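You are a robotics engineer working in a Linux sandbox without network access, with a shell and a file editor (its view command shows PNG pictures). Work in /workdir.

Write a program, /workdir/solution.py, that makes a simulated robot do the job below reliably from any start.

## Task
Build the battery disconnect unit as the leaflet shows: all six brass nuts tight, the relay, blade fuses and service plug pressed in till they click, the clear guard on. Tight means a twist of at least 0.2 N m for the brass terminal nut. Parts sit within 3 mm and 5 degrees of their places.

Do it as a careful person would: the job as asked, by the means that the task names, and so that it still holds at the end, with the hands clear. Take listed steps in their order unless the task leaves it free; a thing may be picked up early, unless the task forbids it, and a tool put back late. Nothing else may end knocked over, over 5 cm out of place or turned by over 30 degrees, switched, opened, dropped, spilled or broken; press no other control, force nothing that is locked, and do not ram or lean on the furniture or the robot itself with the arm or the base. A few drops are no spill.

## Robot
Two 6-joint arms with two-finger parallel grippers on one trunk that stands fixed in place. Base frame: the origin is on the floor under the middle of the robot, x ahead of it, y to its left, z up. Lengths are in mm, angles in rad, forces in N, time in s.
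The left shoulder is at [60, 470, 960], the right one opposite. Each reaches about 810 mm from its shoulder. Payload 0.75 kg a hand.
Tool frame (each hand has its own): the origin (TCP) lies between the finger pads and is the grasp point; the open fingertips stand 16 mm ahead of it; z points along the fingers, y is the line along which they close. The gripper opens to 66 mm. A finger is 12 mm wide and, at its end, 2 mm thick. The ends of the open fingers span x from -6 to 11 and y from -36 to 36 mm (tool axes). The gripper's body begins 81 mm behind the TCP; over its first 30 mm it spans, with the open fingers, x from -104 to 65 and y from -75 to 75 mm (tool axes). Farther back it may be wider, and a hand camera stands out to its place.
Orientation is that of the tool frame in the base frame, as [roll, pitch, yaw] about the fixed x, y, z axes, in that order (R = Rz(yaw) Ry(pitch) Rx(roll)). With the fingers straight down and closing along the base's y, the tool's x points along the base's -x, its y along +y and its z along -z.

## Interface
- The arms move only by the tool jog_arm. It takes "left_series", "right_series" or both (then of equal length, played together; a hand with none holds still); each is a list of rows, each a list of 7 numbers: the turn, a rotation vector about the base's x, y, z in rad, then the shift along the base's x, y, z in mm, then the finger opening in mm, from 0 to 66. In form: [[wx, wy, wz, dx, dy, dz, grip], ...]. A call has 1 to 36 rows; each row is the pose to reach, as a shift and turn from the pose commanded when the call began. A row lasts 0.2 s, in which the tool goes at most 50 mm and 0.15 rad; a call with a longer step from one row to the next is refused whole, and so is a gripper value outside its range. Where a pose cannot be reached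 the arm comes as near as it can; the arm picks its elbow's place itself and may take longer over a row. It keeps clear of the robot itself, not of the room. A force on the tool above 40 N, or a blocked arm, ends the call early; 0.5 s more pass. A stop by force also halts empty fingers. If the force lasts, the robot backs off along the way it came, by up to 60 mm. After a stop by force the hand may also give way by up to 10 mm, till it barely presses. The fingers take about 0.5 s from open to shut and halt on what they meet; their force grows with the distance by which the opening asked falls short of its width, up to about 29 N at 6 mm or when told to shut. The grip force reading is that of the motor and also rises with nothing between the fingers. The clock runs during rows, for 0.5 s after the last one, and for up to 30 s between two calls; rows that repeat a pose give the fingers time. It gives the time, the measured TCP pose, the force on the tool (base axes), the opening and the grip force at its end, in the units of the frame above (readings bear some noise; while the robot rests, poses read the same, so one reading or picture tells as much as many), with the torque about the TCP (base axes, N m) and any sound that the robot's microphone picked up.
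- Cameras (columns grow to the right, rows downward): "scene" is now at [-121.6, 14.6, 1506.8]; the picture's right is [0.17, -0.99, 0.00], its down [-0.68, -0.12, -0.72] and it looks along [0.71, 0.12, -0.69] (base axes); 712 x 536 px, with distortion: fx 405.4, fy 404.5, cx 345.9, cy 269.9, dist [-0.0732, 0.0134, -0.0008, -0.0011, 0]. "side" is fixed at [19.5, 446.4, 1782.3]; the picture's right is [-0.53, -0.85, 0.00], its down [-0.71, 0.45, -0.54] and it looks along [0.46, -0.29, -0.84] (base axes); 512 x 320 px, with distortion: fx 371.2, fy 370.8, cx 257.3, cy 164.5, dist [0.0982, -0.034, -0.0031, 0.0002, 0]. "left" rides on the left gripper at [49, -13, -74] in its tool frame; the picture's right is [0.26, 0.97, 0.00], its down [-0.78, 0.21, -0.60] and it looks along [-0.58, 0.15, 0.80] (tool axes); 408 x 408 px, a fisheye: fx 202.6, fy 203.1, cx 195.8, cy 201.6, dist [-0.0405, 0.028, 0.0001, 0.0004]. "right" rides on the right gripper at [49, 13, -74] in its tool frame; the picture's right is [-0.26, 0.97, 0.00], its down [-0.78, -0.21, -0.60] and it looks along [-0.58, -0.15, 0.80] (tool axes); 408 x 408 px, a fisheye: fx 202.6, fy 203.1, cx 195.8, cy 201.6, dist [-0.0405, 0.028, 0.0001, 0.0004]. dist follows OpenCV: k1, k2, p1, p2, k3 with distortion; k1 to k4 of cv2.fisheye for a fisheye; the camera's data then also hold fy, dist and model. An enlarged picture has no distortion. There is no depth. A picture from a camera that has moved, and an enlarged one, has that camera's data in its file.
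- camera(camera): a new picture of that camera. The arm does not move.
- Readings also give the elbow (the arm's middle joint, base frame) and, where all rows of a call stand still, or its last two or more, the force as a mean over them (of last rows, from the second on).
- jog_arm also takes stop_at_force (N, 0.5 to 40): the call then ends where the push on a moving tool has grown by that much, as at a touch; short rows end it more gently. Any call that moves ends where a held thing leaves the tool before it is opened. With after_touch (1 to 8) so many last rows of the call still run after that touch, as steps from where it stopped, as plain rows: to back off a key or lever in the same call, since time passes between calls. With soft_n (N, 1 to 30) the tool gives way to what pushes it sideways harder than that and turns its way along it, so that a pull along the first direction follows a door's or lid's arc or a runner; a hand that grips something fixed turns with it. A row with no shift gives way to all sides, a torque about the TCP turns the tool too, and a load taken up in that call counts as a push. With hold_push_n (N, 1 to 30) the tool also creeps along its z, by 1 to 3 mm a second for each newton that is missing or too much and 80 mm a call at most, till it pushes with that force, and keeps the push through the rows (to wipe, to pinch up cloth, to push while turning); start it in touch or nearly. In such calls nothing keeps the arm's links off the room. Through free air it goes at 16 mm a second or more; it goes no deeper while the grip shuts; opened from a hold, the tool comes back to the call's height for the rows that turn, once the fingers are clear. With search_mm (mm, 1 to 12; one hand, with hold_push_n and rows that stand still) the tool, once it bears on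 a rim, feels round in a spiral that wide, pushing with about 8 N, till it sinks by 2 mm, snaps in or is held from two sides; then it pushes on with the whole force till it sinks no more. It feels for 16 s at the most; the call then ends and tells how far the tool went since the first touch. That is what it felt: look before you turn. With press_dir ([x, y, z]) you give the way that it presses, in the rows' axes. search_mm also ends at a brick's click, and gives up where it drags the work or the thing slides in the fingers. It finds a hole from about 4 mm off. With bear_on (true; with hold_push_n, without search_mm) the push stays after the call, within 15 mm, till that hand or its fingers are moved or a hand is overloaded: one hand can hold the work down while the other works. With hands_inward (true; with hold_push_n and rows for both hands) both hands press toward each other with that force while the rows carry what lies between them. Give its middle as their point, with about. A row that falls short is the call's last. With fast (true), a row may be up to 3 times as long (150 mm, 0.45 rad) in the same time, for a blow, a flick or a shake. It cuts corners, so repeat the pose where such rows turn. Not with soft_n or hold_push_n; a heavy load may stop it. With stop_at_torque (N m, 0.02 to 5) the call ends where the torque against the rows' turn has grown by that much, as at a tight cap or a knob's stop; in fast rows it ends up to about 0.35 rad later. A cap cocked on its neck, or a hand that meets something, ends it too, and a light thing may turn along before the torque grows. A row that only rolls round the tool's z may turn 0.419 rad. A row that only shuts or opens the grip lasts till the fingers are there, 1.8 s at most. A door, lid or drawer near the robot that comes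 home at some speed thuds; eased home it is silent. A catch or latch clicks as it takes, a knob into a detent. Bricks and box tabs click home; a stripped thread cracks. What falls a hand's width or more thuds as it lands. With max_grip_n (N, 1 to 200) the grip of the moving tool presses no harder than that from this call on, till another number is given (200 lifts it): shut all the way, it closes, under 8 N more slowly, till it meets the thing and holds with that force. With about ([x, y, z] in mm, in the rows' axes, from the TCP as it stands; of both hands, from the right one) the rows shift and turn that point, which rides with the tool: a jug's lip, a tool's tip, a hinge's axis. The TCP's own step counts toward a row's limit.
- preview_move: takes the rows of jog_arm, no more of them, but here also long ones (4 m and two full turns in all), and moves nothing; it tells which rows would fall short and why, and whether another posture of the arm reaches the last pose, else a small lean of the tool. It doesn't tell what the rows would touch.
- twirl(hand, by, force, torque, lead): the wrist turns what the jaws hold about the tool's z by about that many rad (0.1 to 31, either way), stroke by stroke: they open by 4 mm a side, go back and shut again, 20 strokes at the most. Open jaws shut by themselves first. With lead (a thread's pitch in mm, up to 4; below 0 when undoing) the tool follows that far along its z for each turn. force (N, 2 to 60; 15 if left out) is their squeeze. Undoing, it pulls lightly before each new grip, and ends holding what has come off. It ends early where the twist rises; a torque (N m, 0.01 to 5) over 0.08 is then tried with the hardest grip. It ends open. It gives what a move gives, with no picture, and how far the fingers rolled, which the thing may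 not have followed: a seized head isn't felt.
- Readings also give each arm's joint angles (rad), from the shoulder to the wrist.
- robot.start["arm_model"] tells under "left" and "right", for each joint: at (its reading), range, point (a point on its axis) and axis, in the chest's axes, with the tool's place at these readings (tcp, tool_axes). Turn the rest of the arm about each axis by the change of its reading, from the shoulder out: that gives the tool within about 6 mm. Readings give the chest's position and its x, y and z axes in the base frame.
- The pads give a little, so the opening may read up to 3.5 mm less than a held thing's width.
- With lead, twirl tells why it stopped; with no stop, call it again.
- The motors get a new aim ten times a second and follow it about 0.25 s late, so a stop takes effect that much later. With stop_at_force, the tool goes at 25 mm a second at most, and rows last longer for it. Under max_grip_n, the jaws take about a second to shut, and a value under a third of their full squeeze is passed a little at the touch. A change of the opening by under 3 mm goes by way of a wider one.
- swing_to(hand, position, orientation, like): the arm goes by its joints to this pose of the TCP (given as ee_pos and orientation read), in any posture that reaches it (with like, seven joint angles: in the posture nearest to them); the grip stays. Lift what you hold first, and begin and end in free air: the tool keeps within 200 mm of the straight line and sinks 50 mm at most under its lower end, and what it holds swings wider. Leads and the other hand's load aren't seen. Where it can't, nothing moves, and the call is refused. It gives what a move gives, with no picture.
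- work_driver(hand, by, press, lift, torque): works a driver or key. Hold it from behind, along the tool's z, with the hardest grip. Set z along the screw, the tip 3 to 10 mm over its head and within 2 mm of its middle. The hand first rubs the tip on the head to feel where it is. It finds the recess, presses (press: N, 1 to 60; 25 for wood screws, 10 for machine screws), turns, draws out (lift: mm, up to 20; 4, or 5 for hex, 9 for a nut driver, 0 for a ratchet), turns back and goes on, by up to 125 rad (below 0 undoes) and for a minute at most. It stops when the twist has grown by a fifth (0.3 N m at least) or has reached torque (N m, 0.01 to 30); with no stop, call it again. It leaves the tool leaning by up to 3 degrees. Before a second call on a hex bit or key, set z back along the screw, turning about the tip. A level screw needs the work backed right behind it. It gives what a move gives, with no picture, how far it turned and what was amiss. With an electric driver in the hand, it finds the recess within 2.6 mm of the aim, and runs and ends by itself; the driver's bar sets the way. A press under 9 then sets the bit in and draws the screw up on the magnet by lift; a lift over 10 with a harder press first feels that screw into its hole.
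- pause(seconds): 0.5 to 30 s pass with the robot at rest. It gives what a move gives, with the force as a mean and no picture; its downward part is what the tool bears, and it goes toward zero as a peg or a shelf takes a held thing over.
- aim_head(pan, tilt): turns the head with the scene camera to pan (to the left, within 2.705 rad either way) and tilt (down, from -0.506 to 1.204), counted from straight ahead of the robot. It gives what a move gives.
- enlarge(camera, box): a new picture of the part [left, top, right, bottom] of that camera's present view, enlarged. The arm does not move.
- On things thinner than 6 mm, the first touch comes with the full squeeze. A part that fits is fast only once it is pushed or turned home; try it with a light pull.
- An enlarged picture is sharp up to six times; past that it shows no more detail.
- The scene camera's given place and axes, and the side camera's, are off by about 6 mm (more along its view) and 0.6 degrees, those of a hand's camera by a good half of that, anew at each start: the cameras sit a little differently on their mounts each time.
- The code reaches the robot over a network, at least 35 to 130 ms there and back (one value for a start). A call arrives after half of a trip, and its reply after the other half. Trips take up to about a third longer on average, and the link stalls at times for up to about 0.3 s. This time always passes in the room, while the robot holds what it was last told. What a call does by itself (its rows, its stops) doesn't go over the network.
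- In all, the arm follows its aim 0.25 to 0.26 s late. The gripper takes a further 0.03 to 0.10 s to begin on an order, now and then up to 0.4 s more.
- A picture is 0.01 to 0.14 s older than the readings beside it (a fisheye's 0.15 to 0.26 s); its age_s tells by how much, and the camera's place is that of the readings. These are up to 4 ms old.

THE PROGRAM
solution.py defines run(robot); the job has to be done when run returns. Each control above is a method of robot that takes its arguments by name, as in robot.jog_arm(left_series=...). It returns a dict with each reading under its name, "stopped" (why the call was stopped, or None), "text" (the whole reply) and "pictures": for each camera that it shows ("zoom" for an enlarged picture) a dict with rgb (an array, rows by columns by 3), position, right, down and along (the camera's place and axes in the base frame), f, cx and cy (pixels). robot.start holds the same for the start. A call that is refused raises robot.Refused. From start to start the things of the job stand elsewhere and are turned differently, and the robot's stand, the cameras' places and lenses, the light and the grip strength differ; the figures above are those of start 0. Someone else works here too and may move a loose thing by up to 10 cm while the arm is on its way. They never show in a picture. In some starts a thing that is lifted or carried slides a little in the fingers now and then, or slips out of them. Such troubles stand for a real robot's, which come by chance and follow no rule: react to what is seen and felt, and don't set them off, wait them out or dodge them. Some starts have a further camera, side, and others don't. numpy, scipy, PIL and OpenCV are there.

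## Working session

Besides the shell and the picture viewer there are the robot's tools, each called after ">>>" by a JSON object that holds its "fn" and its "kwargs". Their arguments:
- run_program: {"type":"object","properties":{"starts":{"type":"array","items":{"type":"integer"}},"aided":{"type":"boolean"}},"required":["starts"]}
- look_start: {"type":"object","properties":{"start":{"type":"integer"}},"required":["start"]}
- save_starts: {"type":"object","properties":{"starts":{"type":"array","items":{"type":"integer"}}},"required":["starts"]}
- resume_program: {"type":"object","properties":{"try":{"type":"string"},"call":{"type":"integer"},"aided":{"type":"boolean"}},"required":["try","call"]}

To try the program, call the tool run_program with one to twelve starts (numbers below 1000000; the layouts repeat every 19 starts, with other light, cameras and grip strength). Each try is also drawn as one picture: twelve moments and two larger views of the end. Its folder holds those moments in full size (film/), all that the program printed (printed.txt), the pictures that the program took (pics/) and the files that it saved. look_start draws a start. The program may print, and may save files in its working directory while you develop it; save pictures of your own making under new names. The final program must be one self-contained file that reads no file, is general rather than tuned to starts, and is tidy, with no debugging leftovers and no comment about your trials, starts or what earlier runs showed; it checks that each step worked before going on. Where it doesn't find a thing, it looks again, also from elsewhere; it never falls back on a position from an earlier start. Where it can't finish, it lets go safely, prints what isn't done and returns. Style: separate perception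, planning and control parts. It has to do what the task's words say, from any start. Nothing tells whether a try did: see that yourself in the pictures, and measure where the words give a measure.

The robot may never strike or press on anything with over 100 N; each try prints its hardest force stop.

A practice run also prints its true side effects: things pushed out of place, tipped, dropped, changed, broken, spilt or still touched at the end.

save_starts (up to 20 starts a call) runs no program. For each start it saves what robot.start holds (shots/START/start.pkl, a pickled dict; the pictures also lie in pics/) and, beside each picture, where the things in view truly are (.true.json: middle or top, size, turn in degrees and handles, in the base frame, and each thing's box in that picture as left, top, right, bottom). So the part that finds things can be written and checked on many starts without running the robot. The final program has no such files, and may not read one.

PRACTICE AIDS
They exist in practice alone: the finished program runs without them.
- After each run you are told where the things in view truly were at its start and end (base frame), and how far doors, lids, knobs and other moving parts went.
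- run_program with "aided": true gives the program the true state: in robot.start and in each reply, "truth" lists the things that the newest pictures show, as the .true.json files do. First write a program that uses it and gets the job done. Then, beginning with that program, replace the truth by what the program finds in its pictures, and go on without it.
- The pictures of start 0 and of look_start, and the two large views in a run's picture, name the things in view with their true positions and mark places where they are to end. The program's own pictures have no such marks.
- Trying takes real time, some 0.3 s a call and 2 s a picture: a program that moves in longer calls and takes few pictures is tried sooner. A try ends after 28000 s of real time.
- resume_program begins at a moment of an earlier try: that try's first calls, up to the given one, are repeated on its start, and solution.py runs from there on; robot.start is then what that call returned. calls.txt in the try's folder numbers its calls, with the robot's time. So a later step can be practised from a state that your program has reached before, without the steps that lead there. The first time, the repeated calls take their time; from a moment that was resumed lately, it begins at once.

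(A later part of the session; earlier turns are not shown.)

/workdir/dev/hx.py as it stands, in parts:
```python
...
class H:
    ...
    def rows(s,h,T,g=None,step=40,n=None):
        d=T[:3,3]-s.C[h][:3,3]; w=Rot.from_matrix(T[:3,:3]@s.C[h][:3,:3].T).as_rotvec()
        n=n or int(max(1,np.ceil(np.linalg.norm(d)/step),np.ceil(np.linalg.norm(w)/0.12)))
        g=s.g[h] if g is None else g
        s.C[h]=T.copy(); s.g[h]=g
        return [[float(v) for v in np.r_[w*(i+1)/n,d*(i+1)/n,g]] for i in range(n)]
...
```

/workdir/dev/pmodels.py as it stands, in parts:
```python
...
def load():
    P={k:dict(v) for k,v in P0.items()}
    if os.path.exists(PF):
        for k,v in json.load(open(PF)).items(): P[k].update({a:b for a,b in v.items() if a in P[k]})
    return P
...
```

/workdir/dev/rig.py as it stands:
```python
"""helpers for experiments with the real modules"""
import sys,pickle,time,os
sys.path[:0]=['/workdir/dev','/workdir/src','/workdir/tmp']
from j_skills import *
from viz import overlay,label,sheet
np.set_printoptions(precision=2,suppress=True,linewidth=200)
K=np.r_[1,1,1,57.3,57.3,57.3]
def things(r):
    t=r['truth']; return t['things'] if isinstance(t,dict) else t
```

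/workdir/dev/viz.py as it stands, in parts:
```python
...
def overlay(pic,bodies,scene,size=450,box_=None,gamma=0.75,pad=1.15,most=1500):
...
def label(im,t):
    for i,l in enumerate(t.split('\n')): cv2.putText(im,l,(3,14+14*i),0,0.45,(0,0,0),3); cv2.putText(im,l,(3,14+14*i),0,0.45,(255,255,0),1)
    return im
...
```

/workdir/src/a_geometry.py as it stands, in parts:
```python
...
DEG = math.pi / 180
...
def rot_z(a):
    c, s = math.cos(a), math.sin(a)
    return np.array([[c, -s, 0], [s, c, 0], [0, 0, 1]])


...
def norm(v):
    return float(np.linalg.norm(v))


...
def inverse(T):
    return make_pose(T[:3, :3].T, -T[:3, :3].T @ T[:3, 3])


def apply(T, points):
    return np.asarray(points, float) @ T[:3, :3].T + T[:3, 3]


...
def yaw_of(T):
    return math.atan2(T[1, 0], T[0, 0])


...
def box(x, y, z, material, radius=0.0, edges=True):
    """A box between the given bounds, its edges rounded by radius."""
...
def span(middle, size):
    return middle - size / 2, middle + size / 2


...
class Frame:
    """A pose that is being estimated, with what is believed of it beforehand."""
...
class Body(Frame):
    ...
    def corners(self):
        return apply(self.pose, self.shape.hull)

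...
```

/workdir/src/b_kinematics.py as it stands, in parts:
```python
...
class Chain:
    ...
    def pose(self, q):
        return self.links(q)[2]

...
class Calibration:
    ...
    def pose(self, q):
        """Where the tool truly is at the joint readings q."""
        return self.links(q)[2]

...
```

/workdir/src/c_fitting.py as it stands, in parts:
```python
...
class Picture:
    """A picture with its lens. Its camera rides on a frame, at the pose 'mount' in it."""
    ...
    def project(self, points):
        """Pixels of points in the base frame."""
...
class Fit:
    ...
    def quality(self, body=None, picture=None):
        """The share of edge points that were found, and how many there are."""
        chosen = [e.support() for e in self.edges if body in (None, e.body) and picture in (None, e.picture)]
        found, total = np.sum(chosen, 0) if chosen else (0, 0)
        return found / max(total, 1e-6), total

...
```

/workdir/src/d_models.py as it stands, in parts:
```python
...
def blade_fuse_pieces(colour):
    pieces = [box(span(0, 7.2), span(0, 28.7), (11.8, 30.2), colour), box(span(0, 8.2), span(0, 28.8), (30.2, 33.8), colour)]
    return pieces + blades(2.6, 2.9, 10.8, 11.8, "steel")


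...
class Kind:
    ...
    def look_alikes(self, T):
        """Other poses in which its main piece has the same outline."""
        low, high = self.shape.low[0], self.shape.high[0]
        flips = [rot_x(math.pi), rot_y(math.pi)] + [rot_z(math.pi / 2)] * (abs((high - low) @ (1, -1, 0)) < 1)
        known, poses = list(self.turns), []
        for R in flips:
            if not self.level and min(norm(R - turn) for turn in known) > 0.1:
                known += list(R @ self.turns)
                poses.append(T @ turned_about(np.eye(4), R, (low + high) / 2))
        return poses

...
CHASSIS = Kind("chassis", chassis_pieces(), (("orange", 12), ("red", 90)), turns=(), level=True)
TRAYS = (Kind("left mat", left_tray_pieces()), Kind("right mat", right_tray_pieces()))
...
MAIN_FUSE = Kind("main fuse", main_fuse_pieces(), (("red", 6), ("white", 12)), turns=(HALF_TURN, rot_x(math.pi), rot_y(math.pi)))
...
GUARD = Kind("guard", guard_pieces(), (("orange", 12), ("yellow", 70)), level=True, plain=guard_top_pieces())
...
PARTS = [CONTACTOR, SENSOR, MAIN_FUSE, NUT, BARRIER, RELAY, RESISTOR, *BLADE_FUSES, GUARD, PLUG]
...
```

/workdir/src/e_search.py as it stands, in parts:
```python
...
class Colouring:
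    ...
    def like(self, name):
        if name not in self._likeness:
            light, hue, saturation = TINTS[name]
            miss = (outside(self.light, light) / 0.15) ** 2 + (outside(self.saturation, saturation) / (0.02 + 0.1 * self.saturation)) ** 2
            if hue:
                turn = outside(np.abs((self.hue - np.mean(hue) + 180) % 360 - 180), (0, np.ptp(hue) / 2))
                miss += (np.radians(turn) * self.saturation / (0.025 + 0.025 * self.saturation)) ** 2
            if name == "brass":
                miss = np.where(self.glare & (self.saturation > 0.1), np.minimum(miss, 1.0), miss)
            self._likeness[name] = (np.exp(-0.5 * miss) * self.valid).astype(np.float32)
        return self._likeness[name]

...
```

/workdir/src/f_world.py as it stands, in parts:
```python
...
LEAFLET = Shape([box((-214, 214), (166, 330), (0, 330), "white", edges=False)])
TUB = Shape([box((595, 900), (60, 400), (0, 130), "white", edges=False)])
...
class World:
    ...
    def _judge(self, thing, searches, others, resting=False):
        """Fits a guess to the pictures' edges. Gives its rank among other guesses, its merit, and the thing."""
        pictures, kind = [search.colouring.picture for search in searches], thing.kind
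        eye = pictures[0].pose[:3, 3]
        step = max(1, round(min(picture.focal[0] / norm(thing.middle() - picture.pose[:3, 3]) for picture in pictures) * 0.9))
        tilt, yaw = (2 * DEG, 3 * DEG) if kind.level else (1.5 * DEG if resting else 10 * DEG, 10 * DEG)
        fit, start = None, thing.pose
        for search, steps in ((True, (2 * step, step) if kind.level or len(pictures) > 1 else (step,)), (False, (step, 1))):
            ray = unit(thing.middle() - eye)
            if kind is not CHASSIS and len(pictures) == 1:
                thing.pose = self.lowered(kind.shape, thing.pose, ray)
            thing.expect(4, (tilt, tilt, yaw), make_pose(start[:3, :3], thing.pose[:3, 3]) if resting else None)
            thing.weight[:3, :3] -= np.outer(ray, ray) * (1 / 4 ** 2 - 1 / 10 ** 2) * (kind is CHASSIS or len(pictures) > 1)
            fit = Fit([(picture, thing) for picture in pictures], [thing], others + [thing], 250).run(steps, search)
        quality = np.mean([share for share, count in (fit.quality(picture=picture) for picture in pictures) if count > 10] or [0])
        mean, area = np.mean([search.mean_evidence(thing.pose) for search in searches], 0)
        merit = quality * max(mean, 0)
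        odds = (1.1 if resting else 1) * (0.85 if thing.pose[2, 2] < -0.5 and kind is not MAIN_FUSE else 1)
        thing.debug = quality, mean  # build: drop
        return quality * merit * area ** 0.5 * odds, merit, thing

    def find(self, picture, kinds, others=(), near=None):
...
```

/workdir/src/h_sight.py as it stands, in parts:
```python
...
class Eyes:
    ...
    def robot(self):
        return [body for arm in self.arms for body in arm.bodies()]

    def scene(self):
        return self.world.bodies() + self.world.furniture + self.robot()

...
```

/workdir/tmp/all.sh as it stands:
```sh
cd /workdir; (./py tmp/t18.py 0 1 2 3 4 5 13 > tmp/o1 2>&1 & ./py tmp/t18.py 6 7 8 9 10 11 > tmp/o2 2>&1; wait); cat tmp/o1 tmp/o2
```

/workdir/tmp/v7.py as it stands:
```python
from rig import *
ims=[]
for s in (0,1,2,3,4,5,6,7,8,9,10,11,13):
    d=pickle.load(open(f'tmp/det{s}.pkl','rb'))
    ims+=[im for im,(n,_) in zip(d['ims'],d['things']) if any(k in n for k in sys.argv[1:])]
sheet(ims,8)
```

```bash
cd /workdir; cat src/i_planning.py
```

```text
from h_sight import *  # build: drop
from collections import namedtuple  # build: import

# ----------------------------------------------------------------------------
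# Planning: how to hold each thing, and where it belongs
# ----------------------------------------------------------------------------

PINCH = np.array([3.0, 0.0, 11.0])      # where the pads bear, in the tool frame
BENT = 1.1                              # under this elbow angle the joints' friction reads as a large force
HOVER = 35.0                            # a hand comes to a hold, and leaves it, from so far above

Grip = namedtuple("Grip", "centre axis width cost", defaults=[0.0])
Place = namedtuple("Place", "name kind pose depth")     # depth: how far the thing sinks in from where it first meets the chassis
Move = namedtuple("Move", "arm hold width opening goal final")


def around(axis, start, degrees):
    return [rot_exp(axis * a * DEG) @ start for a in degrees]


GRIPS = {
    CHASSIS: [Grip((0, 0, 46), axis, 19.5) for axis in around(UP, Y_AXIS, range(0, 180, 15))],
    CONTACTOR: [Grip((0, 0, 38), axis, 41.4, 2 * axis[0] ** 2) for axis in around(UP, Y_AXIS, (0, -18, 18, -34, 34))]
    + [Grip((0, 0, 22), axis, 41.4, 2.0) for axis in around(UP, Y_AXIS, range(0, 180, 30))],
    SENSOR: [Grip((0, 0, 2), Y_AXIS, 29.8), Grip((0, 0, 8), X_AXIS, 39.4, 0.8), Grip((0, 0, 0), UP, 22, 0.5)],
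    MAIN_FUSE: [Grip((0, 0, 0), axis, 25.8) for axis in around(X_AXIS, Y_AXIS, range(0, 180, 12))],
    NUT: [Grip((0, 0, 11.5), axis, 26.8) for axis in around(UP, X_AXIS, range(15, 180, 30))],
    BARRIER: [Grip((x, 0, 55), Y_AXIS, 3, abs(x) / 60) for x in (0, -35, 35)],
    RELAY: [Grip((0, 0, 27), axis, 27.7) for axis in (X_AXIS, Y_AXIS)],
    RESISTOR: [Grip((0, 0, 11), Y_AXIS, 13.7), Grip((0, 0, 11), X_AXIS, 47.8, 0.3)],
    **{kind: [Grip((x, 0, 23), Y_AXIS, 28.7, abs(x) / 8) for x in (0, -2.2, 2.2, -4.2, 4.2)] + [Grip((0, 0, 26), X_AXIS, 7.2, 0.2)]
       for kind in BLADE_FUSES},
    GUARD: [Grip((x, 0, 85), Y_AXIS, 16, abs(x) / 20) for x in (0, -14, 14)],
    PLUG: [Grip((0, 0, 48), X_AXIS, 13.8), Grip((0, 0, 48), Y_AXIS, 39.5), Grip((0, 0, 28), Y_AXIS, 47.6, 0.6), Grip((0, 0, 29), X_AXIS, 23.7, 0.3)],
}

UPRIGHT, ON_FACE, ON_SIDE = [np.eye(3)], [rot_y(a * DEG) for a in (90, -90)], [rot_x(a * DEG) for a in (90, -90)]
RESTS = {
    CONTACTOR: UPRIGHT, SENSOR: UPRIGHT + ON_SIDE, NUT: UPRIGHT, RELAY: ON_FACE + ON_SIDE, RESISTOR: UPRIGHT + ON_SIDE,
    MAIN_FUSE: [rot_x(a * DEG) for a in range(0, 360, 36)], PLUG: UPRIGHT + ON_FACE, **{kind: ON_FACE for kind in BLADE_FUSES},
}

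BARS = [Place("back contactor", CONTACTOR, shift(47.5, POST_Y[1], FLOOR), 15.2), Place("front contactor", CONTACTOR, shift(47.5, POST_Y[0], FLOOR), 15.2),
        Place("main fuse", MAIN_FUSE, shift(-47.5, POST_Y[1], POST_TOP[0] + 1.5), 13), Place("current sensor", SENSOR, shift(-47.5, POST_Y[0], POST_TOP[0] + 5.3), 13)]
NUTS = [Place(f"{row} {column} nut", NUT, shift(x, y, top - 10), 10)
        for row, y in zip(("back", "front"), POST_Y[::-1]) for column, x, top in zip(("left", "middle", "right"), POST_X, STUD_TOP)]
PLATE = Place("barrier plate", BARRIER, shift(0, 36, FLOOR), 25.6)
SMALL_PARTS = [Place("relay", RELAY, shift(-26, SOCKET_Y, 20.7), 10.8), Place("resistor", RESISTOR, shift(-92.1, SOCKET_Y, FLOOR), 10.4)]
SMALL_PARTS += [Place(kind.name, kind, shift(x, SOCKET_Y, 19.5), 12) for kind, x in zip(BLADE_FUSES, FUSE_X.values())]
COVER = Place("guard", GUARD, shift(0, 36, FLOOR), 9.8)
SERVICE = Place("service plug", PLUG, shift(108, SOCKET_Y, 19.5), 16)


class Holds:
    """The ways to hold a kind of thing: poses of the tool in the thing's frame, with the width between the fingers and a cost."""

    def __init__(self, kind):
        holds = []
        for grip in GRIPS[kind]:
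            start = -UP if abs(grip.axis[2]) < 1e-6 else X_AXIS
            for z, y in itertools.product(around(grip.axis, start, np.arange(0, 360, 7.5)), (grip.axis, -grip.axis)):
                R = np.c_[np.cross(y, z), y, z]
                holds.append((make_pose(R, grip.centre - R @ PINCH), grip.width, grip.cost))
        self.poses, self.widths, self.costs = (np.array(column) for column in zip(*holds))

    def usable(self, R):
        """The holds that come from above, with the fingers side by side, when the thing is turned by R."""
        heights = R[2] @ self.poses[:, :3, :3]
        return np.flatnonzero((heights[:, 2] < -math.cos(56 * DEG)) & (np.abs(heights[:, 1]) < math.sin(33 * DEG)))


def raised(T, by):
    """Poses of the tool, backed off upward between the planes of its pads."""
    y = T[..., :3, 1]
    result = T.copy()
    result[..., :3, 3] += by * unit(UP - y * y[..., 2:])
    return result


def posture_cost(arm, T, hover=HOVER):
    """How awkward it is for the arm to hold its tool at these poses; inf where it can't, or can't leave them."""
    q = arm.model.solve(T)
    slack = np.minimum(joint_slack(q), joint_slack(arm.model.solve(raised(T, hover))))
    tilt, lean = np.arccos(np.clip(-T[..., 2, 2], -1, 1)), T[..., 2, 1]
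    cost = (tilt / (42 * DEG)) ** 2 + (lean / 0.33) ** 2 + 1.2 * np.exp(-np.abs(slack) / 0.04) + (np.maximum(0, BENT - q[..., 2]) / 0.4) ** 2
    return np.where(slack > 0.015, cost, np.inf)


class Planner:
    """Finds holds, regrasps and ways that keep clear of everything."""

    REGRASP = 3.0       # the cost of setting a thing down and taking it anew

    def __init__(self, world, arms):
        self.world, self.arms = world, arms
        self.holds = functools.cache(Holds)

    def obstacles(self, arm, without=()):
        return self.world.bodies(without) + self.world.furniture + [b for other in self.arms if other is not arm for b in other.bodies()]

    def gap(self, body, obstacles, limit, ground_bonus=0.0):
        gaps = [body.gap_to(other, limit) for other in obstacles if norm(other.middle() - body.middle()) < other.shape.radius + body.shape.radius + limit]
        return min([limit, body.corners()[:, 2].min() - self.world.bench_z + ground_bonus] + gaps)

    def clearance(self, arm, q, opening, obstacles, limit=6.0):
        """The least gap round the arm; the parts far from the fingertips must keep farther off."""
        least = limit
        for body, extra in list(zip(arm.bodies(q, opening), (15, 10, 3, 0, 0)))[::-1]:
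            least = min(least, self.gap(body, obstacles, limit + extra) - extra)
            if least < 0:
                break
        return least

    def access(self, arm, T, width, obstacles, plays=(6.0, 3.0)):
        """What it costs to bring open fingers to the pose T, and how wide they then open."""
        best = np.inf, None
        for play in plays:
            opening, gap = min(WIDEST, width + 2 * play), np.inf
            for by in (0, 12, HOVER):
                gap = min(gap, self.clearance(arm, arm.model.solve(raised(T, by)), opening, obstacles, 3.0) if gap > 0.8 else gap)
            if gap > 0.8:
                best = min(best, (0.25 * (3 - gap) + 0.1 * (plays[0] - play), opening))
            if best[0] < 0.3:
                break
        return best

    def _ways_to_hold(self, thing, poses, most, hover=HOVER, plays=(6.0, 3.0)):
        """The best ways to hold the thing at any of these poses: {(arm, hold): (cost, opening, pose)}."""
        holds, options, ways = self.holds(thing.kind), [], {}
        for (a, arm), pose in itertools.product(enumerate(self.arms), poses):
            usable = holds.usable(pose[:3, :3])
            costs = posture_cost(arm, pose @ holds.poses[usable], hover) + holds.costs[usable] / 2
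            options += [(cost, a, h, pose) for cost, h in zip(costs, usable) if cost < np.inf]
        obstacles, checked = [self.obstacles(arm, [thing]) for arm in self.arms], [0] * len(self.arms)
        for cost, a, h, pose in sorted(options, key=lambda option: option[0]):
            if (a, h) not in ways and checked[a] < most:
                checked[a] += 1
                extra, opening = self.access(self.arms[a], pose @ holds.poses[h], holds.widths[h], obstacles[a] + [Body(thing.shape, pose)], plays)
                if extra < np.inf:
                    ways[a, h] = cost + extra, opening, pose
        return ways

    def next_move(self, thing, goals, depth=0.0, shunned=()):
        """The first move of the cheapest chain that takes the thing to one of the goals, and the chain's cost."""
        holds = self.holds(thing.kind)
        goals = np.array([goal @ make_pose(turn) for goal in goals for turn in thing.kind.turns])
        best = self._direct(thing, goals, depth, shunned)
        if best[0] > self.REGRASP + 2 and thing.kind in RESTS:
            starts = {key: way for key, way in self._ways_to_hold(thing, [thing.pose], 90).items() if key not in shunned}
            ends = self._ways_to_hold(thing, goals, 120, depth + 15, (3.0,))
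            cost, (a, h), rest = self._by_rests(thing, starts, ends)
            if cost < best[0]:
                best = cost, Move(self.arms[a], holds.poses[h], holds.widths[h], starts[a, h][1], rest, False)
        return best

    def _direct(self, thing, goals, depth, shunned):
        holds, options, best = self.holds(thing.kind), [], (np.inf, None)
        usable = holds.usable(thing.pose[:3, :3])
        for a, arm in enumerate(self.arms):
            G = holds.poses[usable]
            ends = goals[:, None] @ G
            fitting = (ends[..., 2, 2] < -math.cos(56 * DEG)) & (np.abs(ends[..., 2, 1]) < math.sin(20 * DEG))
            costs = 0.7 * posture_cost(arm, thing.pose @ G) + holds.costs[usable] + np.where(fitting, posture_cost(arm, ends, depth + 15), np.inf)
            options += [(costs[g, k], a, usable[k], g) for g, k in np.argwhere(np.isfinite(costs)) if (a, usable[k]) not in shunned]
        obstacles, picks = [self.obstacles(arm, [thing]) for arm in self.arms], {}
        for cost, a, h, g in sorted(options)[:400]:
            if cost > best[0] - 0.1:
                break
            arm, G, width = self.arms[a], holds.poses[h], holds.widths[h]
            if (a, h) not in picks:
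                picks[a, h] = self.access(arm, thing.pose @ G, width, obstacles[a] + [thing])
            cost += picks[a, h][0]
            if cost < best[0]:
                cost += self.access(arm, goals[g] @ G, width, obstacles[a], (3.0,))[0]
            if cost < best[0]:
                best = cost, Move(arm, G, width, picks[a, h][1], goals[g], True)
        return best

    def free_spots(self, thing, keep_off=()):
        """Places on the bench with room round them."""
        grid = np.stack(np.meshgrid(np.arange(-480, 481, 20.0), np.arange(-180, 161, 20.0), [0.0]), -1).reshape(-1, 3)
        spots = apply(self.world.bench, grid)
        spots[:, 2] = self.world.ground(spots)
        room = np.full(len(spots), 50.0)
        for body, height in itertools.product(self.world.bodies([thing]) + self.world.furniture + list(keep_off), (5, 14)):
            if body not in self.world.trays:
                room = np.minimum(room, body.gap(spots + height * UP, 50))
        for tray in self.world.trays:
            for low, high in zip(tray.shape.low[1:], tray.shape.high[1:]):
                local = apply(inverse(tray.pose), spots)[:, :2]
                room = np.minimum(room, np.linalg.norm(local - np.clip(local, low[:2], high[:2]), axis=1))
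        return spots[room > 24], room[room > 24]

    def rest_at(self, kind, R, spot):
        corners = kind.shape.hull @ R.T
        return make_pose(R, spot - np.r_[(R @ kind.shape.middle)[:2], corners[:, 2].min()])

    def can_rest(self, thing, pose, keep_off=()):
        """Whether the thing would lie on level ground at this pose, clear of the others."""
        body = Body(thing.shape, pose)
        points = apply(pose, thing.shape.cloud[::3])
        points = (points[points[:, 2] < points[:, 2].min() + MAT + 3, None] + 5 * np.array([X_AXIS, -X_AXIS, Y_AXIS, -Y_AXIS])).reshape(-1, 3)
        if np.ptp(self.world.ground(points)) > 0 or not self.world.on_bench(points, 12).all():
            return False
        body.pose = shift(z=8.5) @ pose
        return self.gap(body, self.world.bodies([thing]) + self.world.furniture + list(keep_off), 8.0) > 7.5

    def _rests(self, thing):
        """Poses in which the thing could be set down, in groups that differ only by place and yaw, and what each costs."""
        spots, room = self.free_spots(thing)
        reach = np.array([np.linalg.norm((spots - arm.chain.shoulder)[:, :2], axis=1) for arm in self.arms])
        costs = (50 - room) / 40 + np.linalg.norm(spots - thing.middle(), axis=1) / 1000
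        shared, near = np.argsort(reach.max(0) + 40 * costs)[:36], np.argsort(costs + np.maximum(reach.min(0) - 520, 0) / 100)[:40:3]
        chosen = np.union1d(shared, near)
        yaws = [rot_z(a * DEG) for a in range(0, 30 if thing.kind is NUT else 360, 15)]
        for R in RESTS[thing.kind]:
            turned = np.array([self.rest_at(thing.kind, yaw @ R, np.zeros(3)) for yaw in yaws])
            yield np.concatenate([shift(*spot) @ turned for spot in spots[chosen]]), np.repeat(costs[chosen], len(yaws))

    def _by_rests(self, thing, starts, ends):
        """The cheapest chain from a hold in starts to one in ends by way of one or two rests: its cost, first hold and first rest."""
        holds, count = self.holds(thing.kind), len(self.holds(thing.kind).poses)
        poses, rest_costs, links = [], [], []
        for group, costs in self._rests(thing):
            usable = holds.usable(group[0, :3, :3])
            tips = group[0] @ holds.poses[usable] @ np.array([(x, y, 16, 1) for x in (-2.5, 8.5) for y in (-16, 16)]).T
            usable = usable[tips[:, 2].min(1) > Body(thing.shape, group[0]).corners()[:, 2].min() + 0.8]
            for a, arm in enumerate(self.arms):
                table = posture_cost(arm, group[:, None] @ holds.poses[usable]) + holds.costs[usable] / 2
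                i, k = np.nonzero(np.isfinite(table))
                links.append((i + len(poses), a * count + usable[k], table[i, k]))
            poses += list(group)
            rest_costs += list(costs + self.REGRASP)
        rest, hold, cost = (np.concatenate(column) for column in zip(*links))
        rest_costs, first, last = np.array(rest_costs), np.full(2 * count, np.inf), np.full(2 * count, np.inf)
        for values, ways in ((first, starts), (last, ends)):
            for (a, h), way in ways.items():
                values[a * count + h] = way[0]
        sound = set()
        for _ in range(150):
            onward, to_go = [], last
            for _ in range(2):
                from_rest = np.full(len(poses), np.inf)
                np.minimum.at(from_rest, rest, cost + to_go[hold])
                onward.append((cost + to_go[hold], cost + (from_rest + rest_costs)[rest]))
                to_go = last.copy()
                np.minimum.at(to_go, hold, onward[-1][1])
            total = first[hold] + onward[1][1]
            if not len(total) or total.min() == np.inf:
                break
            chain = [total.argmin()]
            for taking, setting in ((onward[1][0], onward[0][1]), (onward[0][0], None)):
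                chain.append(np.where(rest == rest[chain[-1]], taking, np.inf).argmin())
                further = np.inf if setting is None else np.where(hold == hold[chain[-1]], setting, np.inf)
                if np.min(further) >= last[hold[chain[-1]]]:
                    break
                chain.append(further.argmin())
            for k in (k for k in chain if k not in sound):
                (a, h), pose = divmod(hold[k], count), poses[rest[k]]
                if not self.can_rest(thing, pose):
                    rest_costs[rest[k]] = np.inf
                    break
                obstacles = self.obstacles(self.arms[a], [thing]) + [Body(thing.shape, pose)]
                if self.access(self.arms[a], pose @ holds.poses[h], holds.widths[h], obstacles, (4.0,))[0] == np.inf:
                    cost[k] = np.inf
                    break
                sound.add(k)
            else:
                return total.min(), divmod(hold[chain[0]], count), poses[rest[chain[0]]]
        return np.inf, (0, 0), None

    def lifted(self, arm, q, height):
        """A posture like q with the tool at least so high, drawn in toward the shoulder where the arm is too short."""
        T = arm.model.pose(q)
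        inward = unit((arm.chain.shoulder - T[:3, 3]) * (1, 1, 0))
        for pull in range(0, 200, 10):
            result = arm.model.solve(shift(*pull * inward + max(0, height - T[2, 3]) * UP) @ T)
            if joint_slack(result) > min(0.02, joint_slack(q) - 0.01) and result[2] > min(q[2] - 0.05, 0.9) and abs(result[5] - q[5]) < 1:
                return result
        return q

    def route(self, arm, goal, opening, held=None):
        """Joint waypoints from where the arm is to the posture goal, as low as is clear. held: (thing, its pose in the tool frame)."""
        start, obstacles = arm.joints(), self.obstacles(arm, held[:1] if held else ())

        def gap(q):
            least = self.clearance(arm, q, opening, obstacles, 14.0)
            return min(least, self.gap(Body(held[0].shape, arm.model.pose(q) @ held[1]), obstacles, 14.0)) if held else least

        at_ends, best = (gap(start), gap(goal)), (-np.inf, None)
        lowest = max(arm.model.pose(q)[2, 3] for q in (start, goal))
        for height in lowest + np.array([0, 30, 60, 100, 150, 210]):
            corners = [start, self.lifted(arm, start, height), self.lifted(arm, goal, height), goal]
            samples, way = [], [0.0]
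            for a, b in zip(corners, corners[1:]):
                step = arm.chain.jacobian((a + b) / 2) @ (b - a)
                length = norm(step[:3]) + 100 * norm(step[3:])
                count = int(length / 15) + 1
                samples += list(np.linspace(a, b, count + 1)[1:])
                way += list(way[-1] + np.arange(1, count + 1) * length / count)
            spare = np.inf
            for q, gone in zip(samples, way[1:]):
                spare = min(spare, gap(q) - min(12.0, at_ends[0] - 2 + gone / 12, at_ends[1] - 2 + (way[-1] - gone) / 12))
                if spare < min(0, best[0]):
                    break
            if spare >= 0:
                return samples
            best = max(best, (spare, samples), key=lambda option: option[0])
        if best[0] < -9:
            raise Trouble(f"no clear way for the {arm.side} arm")
        return best[1]

    def lookouts(self, arm, count=60):
        """Postures, well clear of everything, from which the hand's camera sees the chassis."""
        random, found, obstacles = np.random.default_rng(0), [], self.obstacles(arm)
        target = apply(self.world.chassis.pose, (0, 0, 40))
        for _ in range(4000):
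            offset = np.array([random.uniform(-220, 20), -arm.chain.sign * random.uniform(-60, 260), random.uniform(100, 150)])
            heading = math.atan2(*(target + offset - arm.chain.shoulder)[1::-1]) + random.uniform(-0.9, 0.9)
            T = make_pose(tool_axes(random.uniform(0, 0.9), heading, random.uniform(-math.pi, math.pi)), target + offset)
            q, sight = arm.model.solve(T), unit(apply(inverse(T @ arm.model.mount()), target))
            if joint_slack(q) > 0.08 and q[2] > 0.9 and sight[2] > 0.85 and self.clearance(arm, q, WIDEST, obstacles, 40.0) > 35:
                found.append(q)
                if len(found) == count:
                    break
        return found
```

```bash
cd /workdir; python3 - <<'E'
import re
p='src/d_models.py'; s=open(p).read()
s=s.replace("[rot_z(math.pi / 2)] * (abs((high - low) @ (1, -1, 0)) < 1)","[rot_z(math.pi / 2)] * int(abs((high - low) @ (1, -1, 0)) < 1)")
open(p,'w').write(s)
E
cat tmp/t18.py; time bash tmp/all.sh; ./py tmp/v7.py plug blade relay
```

```text
from rig import *
import glob
NAME={'contactor':CONTACTOR,'main fuse':MAIN_FUSE,'current sensor':SENSOR,'barrier plate':BARRIER,'precharge resistor':RESISTOR,'clear touch guard':GUARD,'brass terminal nut':NUT,'precharge relay':RELAY,'yellow blade fuse':BLADE_FUSES[0]}
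out={}
for s in map(int,sys.argv[1:]):
    z,th=pickle.load(open(sorted(glob.glob(f'runs/*_start{s}/scene.pkl'))[-1],'rb')); pic=Picture(z); w=World(); t=time.time()
    w.lay_out(pic); w.find(pic,PARTS)
    c=[t for t in th if 'chassis' in t['name']][0]; A=make_pose(rot_z(c['yaw']*DEG),[*c['centre'][:2],740])@inverse(w.chassis.pose)
    bad=[]
    for x in th:
        if x['name'] in NAME:
            d=[(norm(apply(A,b.middle())-x['centre']),tilt_of(b.pose)/DEG) for b in w.of_kind(NAME[x['name']])]
            d=min(d) if d else (999,0)
            if d[0]>7 or (abs(d[1]-x['tilt'])>8 and x['name']!='main fuse'): bad.append(f"{x['name']}@{x['centre'][:2]} t{x['tilt']} d{d[0]:.0f} t{d[1]:.0f}")
    print(s,round(time.time()-t),'missing',[k.name for k in PARTS if len(w.of_kind(k))<k.count],bad)
    ims=[label(overlay(pic,[b],w.bodies(),200),f'{s} {b.kind.name[:9]} {b.round}\nq {b.debug[0]:.2f} m {b.debug[1]:.2f} t {tilt_of(b.pose)/DEG:.0f}') for b in sorted(w.things,key=lambda b:PARTS.index(b.kind))]
    pickle.dump(dict(ims=ims,things=[(b.kind.name,b.pose) for b in sorted(w.things,key=lambda b:PARTS.index(b.kind))],head=pic.frame.pose,chassis=w.chassis.pose,trays=[t.pose for t in w.trays],bench=w.bench,bench_z=w.bench_z),open(f'tmp/det{s}.pkl','wb'))
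0 14 missing [] ['precharge relay@[764.0, -340.0] t0 d351 t40']
1 10 missing [] ['contactor@[719.0, -348.0] t16 d18 t15', 'precharge resistor@[376.0, -33.0] t0 d10 t179']
2 10 missing [] []
3 9 missing [] ['contactor@[531.0, -545.0] t0 d8 t1', 'precharge relay@[357.0, -39.0] t0 d309 t42']
4 10 missing [] ['contactor@[705.0, -361.0] t0 d10 t1', 'yellow blade fuse@[532.0, -494.0] t88 d807 t63']
5 11 missing [] []
13 12 missing [] []
6 12 missing [] []
7 11 missing [] []
8 10 missing [] ['contactor@[768.0, -358.0] t17 d10 t16', 'precharge relay@[510.0, -337.0] t32 d388 t41']
9 10 missing [] ['contactor@[718.0, -348.0] t17 d7 t15', 'precharge resistor@[382.0, -230.0] t0 d12 t178', 'precharge relay@[717.0, -229.0] t0 d230 t42']
10 8 missing [] []
11 12 missing [] ['precharge relay@[308.0, 26.0] t0 d355 t64']
real	1m18.792s
user	2m18.859s
sys	0m1.163s
```

View /workdir/tmp/a.png

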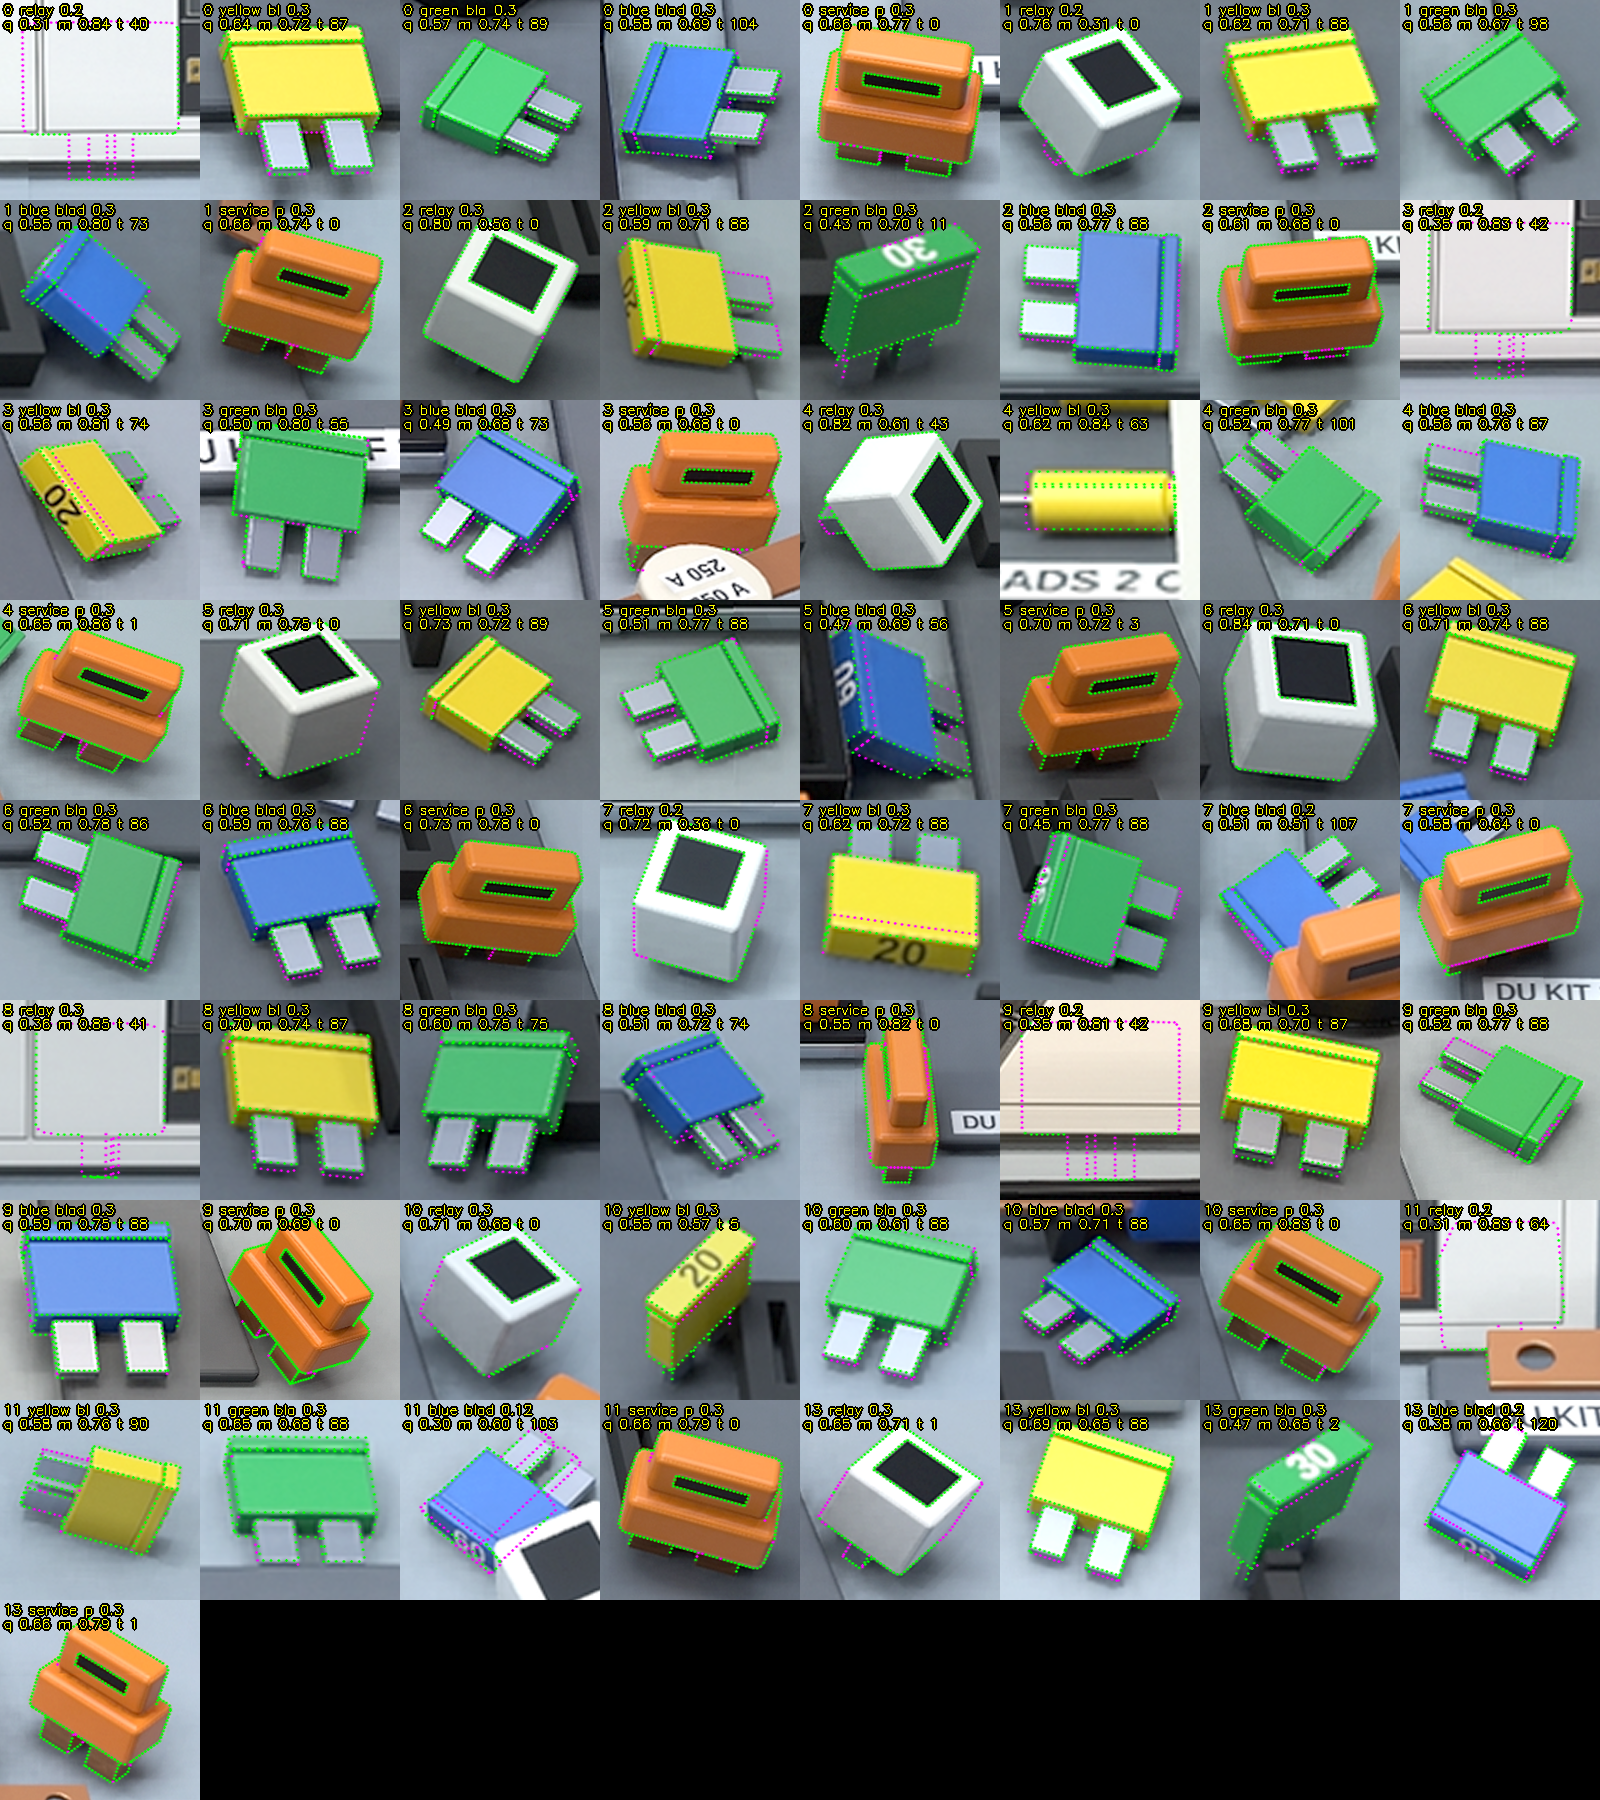

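```bash
cd /workdir; cat > tmp/v10.py <<'E'
from rig import *
import glob
s=int(sys.argv[1]); z,th=pickle.load(open(sorted(glob.glob(f'runs/*_start{s}/scene.pkl'))[-1],'rb'))
d=pickle.load(open(f'tmp/det{s}.pkl','rb')); pic=Picture(z,Frame(d['head']))
im=pic.rgb.copy(); sc=1500/im.shape[1]; im=cv2.resize(im,None,fx=sc,fy=sc,interpolation=cv2.INTER_AREA)
for n,T in d['things']:
    u,v=pic.project(T[:3,3])*sc; cv2.putText(im,n[:5],(int(u),int(v)),0,0.45,(255,0,255),1)
cv2.imwrite('tmp/a.png',im[...,::-1])
P=[]
for s in (0,1,2,3,5,6,7,8,9,10,11,13):
    d=pickle.load(open(f'tmp/det{s}.pkl','rb'))
    P+=[apply(inverse(d['bench']),T[:3,3]) for n,T in d['things'] if n!='relay']
P=np.array(P); print(P.min(0),P.max(0))
E
./py tmp/v10.py 4
```

```text
[-476.4  -209.63   -5.74] [524.42 214.29  26.35]
```

View /workdir/tmp/a.png

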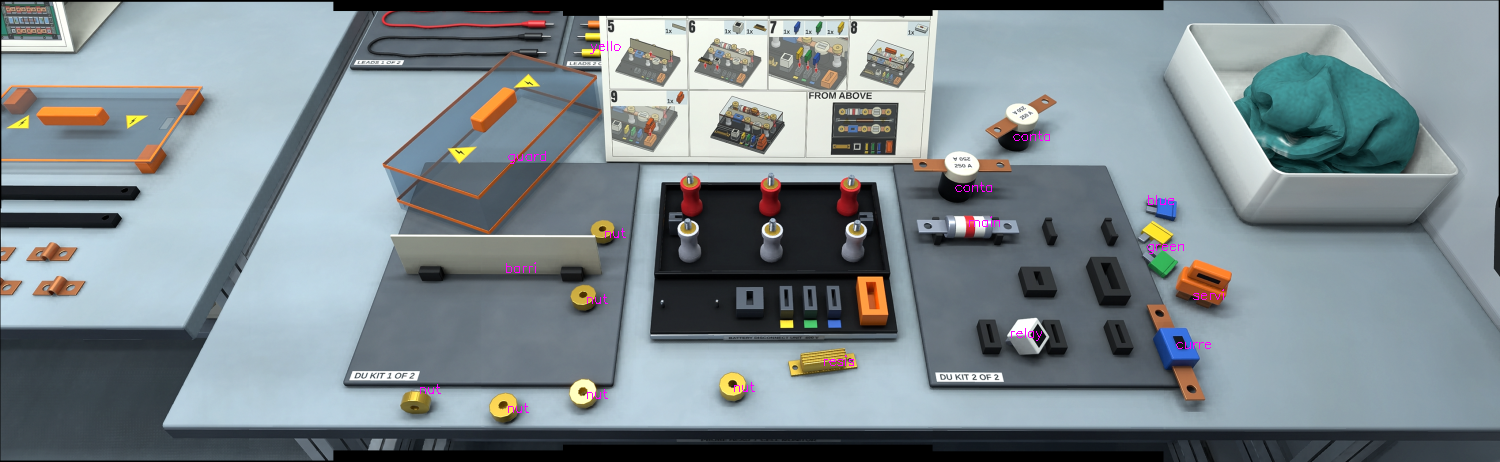

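```bash
cd /workdir; python3 - <<'E'
p='src/f_world.py'; s=open(p).read()
s=s.replace("""        merit = quality * max(mean, 0)
        odds = (1.1 if resting else 1) * (0.85 if thing.pose[2, 2] < -0.5 and kind is not MAIN_FUSE else 1)
        thing.debug = quality, mean  # build: drop
        return quality * merit * area ** 0.5 * odds, merit, thing
""","""        merit = quality * max(mean, 0) * self._plausible(thing)
        odds = (1.1 if resting else 1) * (0.85 if thing.pose[2, 2] < -0.5 and kind is not MAIN_FUSE else 1)
        thing.debug = quality, mean  # build: drop
        return quality * merit * area ** 0.5 * odds, merit, thing

    def _plausible(self, thing):
        \"\"\"Near 1 round the kit; less toward the back of the bench, and for a thing that would stick in the leaflet.\"\"\"
        x, y, _ = apply(inverse(self.bench), thing.corners()).T
        sunk = max(0, (y - LEAFLET.bounds[0, 1] - 8)[np.abs(x) < 205].max(initial=0)) * (thing.kind is not GUARD)
        return math.exp(-0.5 * (max(0, y.mean() - 230) / 70) ** 2 - 0.5 * (sunk / 8) ** 2)
""")
open(p,'w').write(s)
p='src/e_search.py'; s=open(p).read()
s=s.replace("""            if name == "brass":
                miss = np.where(self.glare & (self.saturation > 0.1), np.minimum(miss, 1.0), miss)
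""","""            if name in ("brass", "white"):
                miss = np.where(self.glare & ((self.saturation > 0.1) | (name == "white")), np.minimum(miss, 1.0), miss)
""")
open(p,'w').write(s)
p='src/d_models.py'; s=open(p).read()
s=s.replace("box(span(0, 7.2), span(0, 28.7), (11.8, 30.2), colour)","box(span(0, 7.2), span(0, 28.7), (11.8, 30.2), colour)")
open(p,'w').write(s)
E
cat > dev/rig.py <<'E'
"""helpers for experiments with the real modules"""
import sys,pickle,time,os,glob,io
sys.path[:0]=['/workdir/dev','/workdir/src','/workdir/tmp']
try:
    from k_job import *
except ModuleNotFoundError:
    from j_skills import *
from viz import overlay,label,sheet
np.set_printoptions(precision=2,suppress=True,linewidth=200)
K=np.r_[1,1,1,57.3,57.3,57.3]
def things(r):
    t=r['truth']; return t['things'] if isinstance(t,dict) else t
def _named():
    N={}
    for k in [CHASSIS,*TRAYS,*PARTS]: N['kind '+k.name]=k; N['shape '+k.name]=k.shape
    for p in [*BARS,*NUTS,PLATE,*SMALL_PARTS,COVER,SERVICE]: N['place '+p.name]=p
    N['leaflet']=LEAFLET; N['tub']=TUB
    return N
class _P(pickle.Pickler):
    def persistent_id(self,o): return self.ids.get(id(o))
class _U(pickle.Unpickler):
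    def persistent_load(self,n): return self.named[n]
def checkpoint(w,tag):
    N=_named(); N['robot']=w.link.robot; N['holds']=w.planner.holds
    with open(f'ck_{w.link.calls:04d}_{tag}.pkl','wb') as f:
        p=_P(f); p.ids={id(v):k for k,v in N.items() if v is not None}; p.dump(w)
def restore(robot,path):
    path=sorted(glob.glob(path if path[0]=='/' else '/workdir/runs/'+path))[-1]
    with open(path,'rb') as f:
        u=_U(f); u.named=_named(); u.named['robot']=robot; u.named['holds']=functools.cache(Holds); w=u.load()
    if robot is not None and 'left_ee_pos' in robot.start:
        d=max(norm(np.array(robot.start[s+'_ee_pos'])-w.link.readings[s+'_ee_pos']) for s in SIDES)
        if d>0.3: print('RESTORE differs',d)
    return w
_n=[0]
def show(fit,tag,size=360,bodies=None):
    """saves the overlays of a fit"""
    ims=[]
    for pic in dict.fromkeys(p for p,b in fit.pairs):
        bs=[b for p,b in fit.pairs if p is pic]
        ims.append(label(overlay(pic,bs,fit.scene(pic),size,'all',most=500),tag+' '+' '.join('%.2f/%d'%fit.quality(b,pic) for b in bs[:3])))
    _n[0]+=1; cv2.imwrite(f'f{_n[0]:03d}_{tag.split()[0]}.jpg',np.hstack(ims)[...,::-1])
def snap(pics,tag,size=400):
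    ims=[label(cv2.resize(p.rgb,(int(size*p.size[0]/p.size[1]),size),interpolation=cv2.INTER_AREA),tag) for p in pics]
    _n[0]+=1; cv2.imwrite(f'f{_n[0]:03d}_{tag.split()[0]}.jpg',np.hstack(ims)[...,::-1])
E
cat > tmp/cat.py <<'E'
# stack debugging pictures: cat.py WIDTH files...
import sys,cv2,numpy as np
W=int(sys.argv[1]); rows=[[]]; x=0
for f in sys.argv[2:]:
    im=cv2.imread(f)
    if im.shape[1]>W: im=cv2.resize(im,(W,im.shape[0]*W//im.shape[1]),interpolation=cv2.INTER_AREA)
    if x+im.shape[1]>W: rows.append([]); x=0
    rows[-1].append(im); x+=im.shape[1]
out=[]
for r in rows:
    h=max(i.shape[0] for i in r); a=np.zeros((h,W,3),np.uint8); x=0
    for i in r: a[:i.shape[0],x:x+i.shape[1]]=i; x+=i.shape[1]
    out.append(a)
cv2.imwrite('/workdir/tmp/a.png',np.vstack(out))
E
bash tmp/all.sh; head -5 runs/011_start0/calls.txt; tail -3 runs/011_start0/calls.txt; cat > tmp/v11.py <<'E'
from rig import *
for s in (0,1,2,3,4,5,6,7,8,9,10,11,13):
    d=pickle.load(open(f'tmp/det{s}.pkl','rb')); B=inverse(d['bench']); C=B@d['chassis']
    strip=[n[:5] for n,T in d['things'] if abs((B@T)[0,3])<170 and (B@T)[1,3]<0]
    print(s,'bench',d['bench'][:2,3],round(yaw_of(d['bench'])/DEG),'chassis',d['chassis'][:2,3],'in bench',C[:2,3],round(yaw_of(C)/DEG),strip)
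E
./py tmp/v11.py
```

```text
0 14 missing ['relay'] ['precharge relay@[764.0, -340.0] t0 d999 t0']
1 10 missing [] ['contactor@[719.0, -348.0] t16 d18 t15', 'precharge resistor@[376.0, -33.0] t0 d10 t179']
2 11 missing [] []
3 13 missing [] ['contactor@[531.0, -545.0] t0 d8 t1']
4 12 missing [] ['contactor@[705.0, -361.0] t0 d10 t1']
5 10 missing [] []
13 12 missing [] []
6 10 missing [] []
7 12 missing [] []
8 12 missing [] ['contactor@[768.0, -358.0] t17 d10 t16', 'precharge relay@[510.0, -337.0] t32 d7 t79']
9 13 missing ['relay'] ['contactor@[718.0, -348.0] t17 d7 t15', 'precharge resistor@[382.0, -230.0] t0 d12 t178', 'precharge relay@[717.0, -229.0] t0 d999 t0']
10 10 missing [] []
11 14 missing ['relay'] ['precharge relay@[308.0, 26.0] t0 d999 t0']
1 0.8 s swing_to
2 4.2 s jog_arm
3 5.0 s swing_to
4 6.4 s jog_arm
5 7.6 s aim_head
78 120.5 s camera
79 120.7 s enlarge
80 126.3 s jog_arm
0 bench [588.7   70.55] -90 chassis [589.48  71.52] in bench [-0.96  0.78] 2 ['nut', 'servi']
1 bench [534.22  22.51] -90 chassis [549.52  22.5 ] in bench [ 0.05 15.31] 0 ['nut', 'nut', 'nut', 'resis']
2 bench [487.66  28.22] -90 chassis [510.41  18.41] in bench [ 9.87 22.73] -2 ['nut', 'nut', 'blue ', 'servi']
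3 bench [494.47 -14.8 ] -89 chassis [509.9  -14.48] in bench [-0.09 15.42] 0 ['nut', 'relay', 'resis', 'blue ']
4 bench [477.77 -22.41] -90 chassis [481.87 -24.74] in bench [2.34 4.09] 0 ['nut', 'resis']
5 bench [545.64 -26.65] -90 chassis [560.95 -26.41] in bench [-0.16 15.31] 0 ['nut', 'resis', 'green']
6 bench [480.92  27.44] -90 chassis [492.57  24.94] in bench [ 2.42 11.67] -4 ['nut']
7 bench [489.11  65.36] -91 chassis [499.48  65.79] in bench [-0.58 10.36] 0 ['nut', 'relay', 'resis']
8 bench [588.53  28.7 ] -90 chassis [578.05  21.63] in bench [  7.   -10.53] 0 ['nut', 'nut', 'nut', 'servi']
9 bench [528.09  17.22] -90 chassis [549.44  28.86] in bench [-11.73  21.31] 1 ['nut', 'nut', 'nut']
10 bench [540.93  89.57] -90 chassis [553.29 112.67] in bench [-23.07  12.42] -95 ['nut', 'resis', 'green']
11 bench [482.87 118.1 ] -90 chassis [498.28 117.79] in bench [ 0.3  15.41] 0 ['nut', 'nut', 'blue ']
13 bench [476.86 -27.45] -90 chassis [492.26 -27.41] in bench [-0.08 15.39] 0 ['nut', 'nut', 'yello']
```

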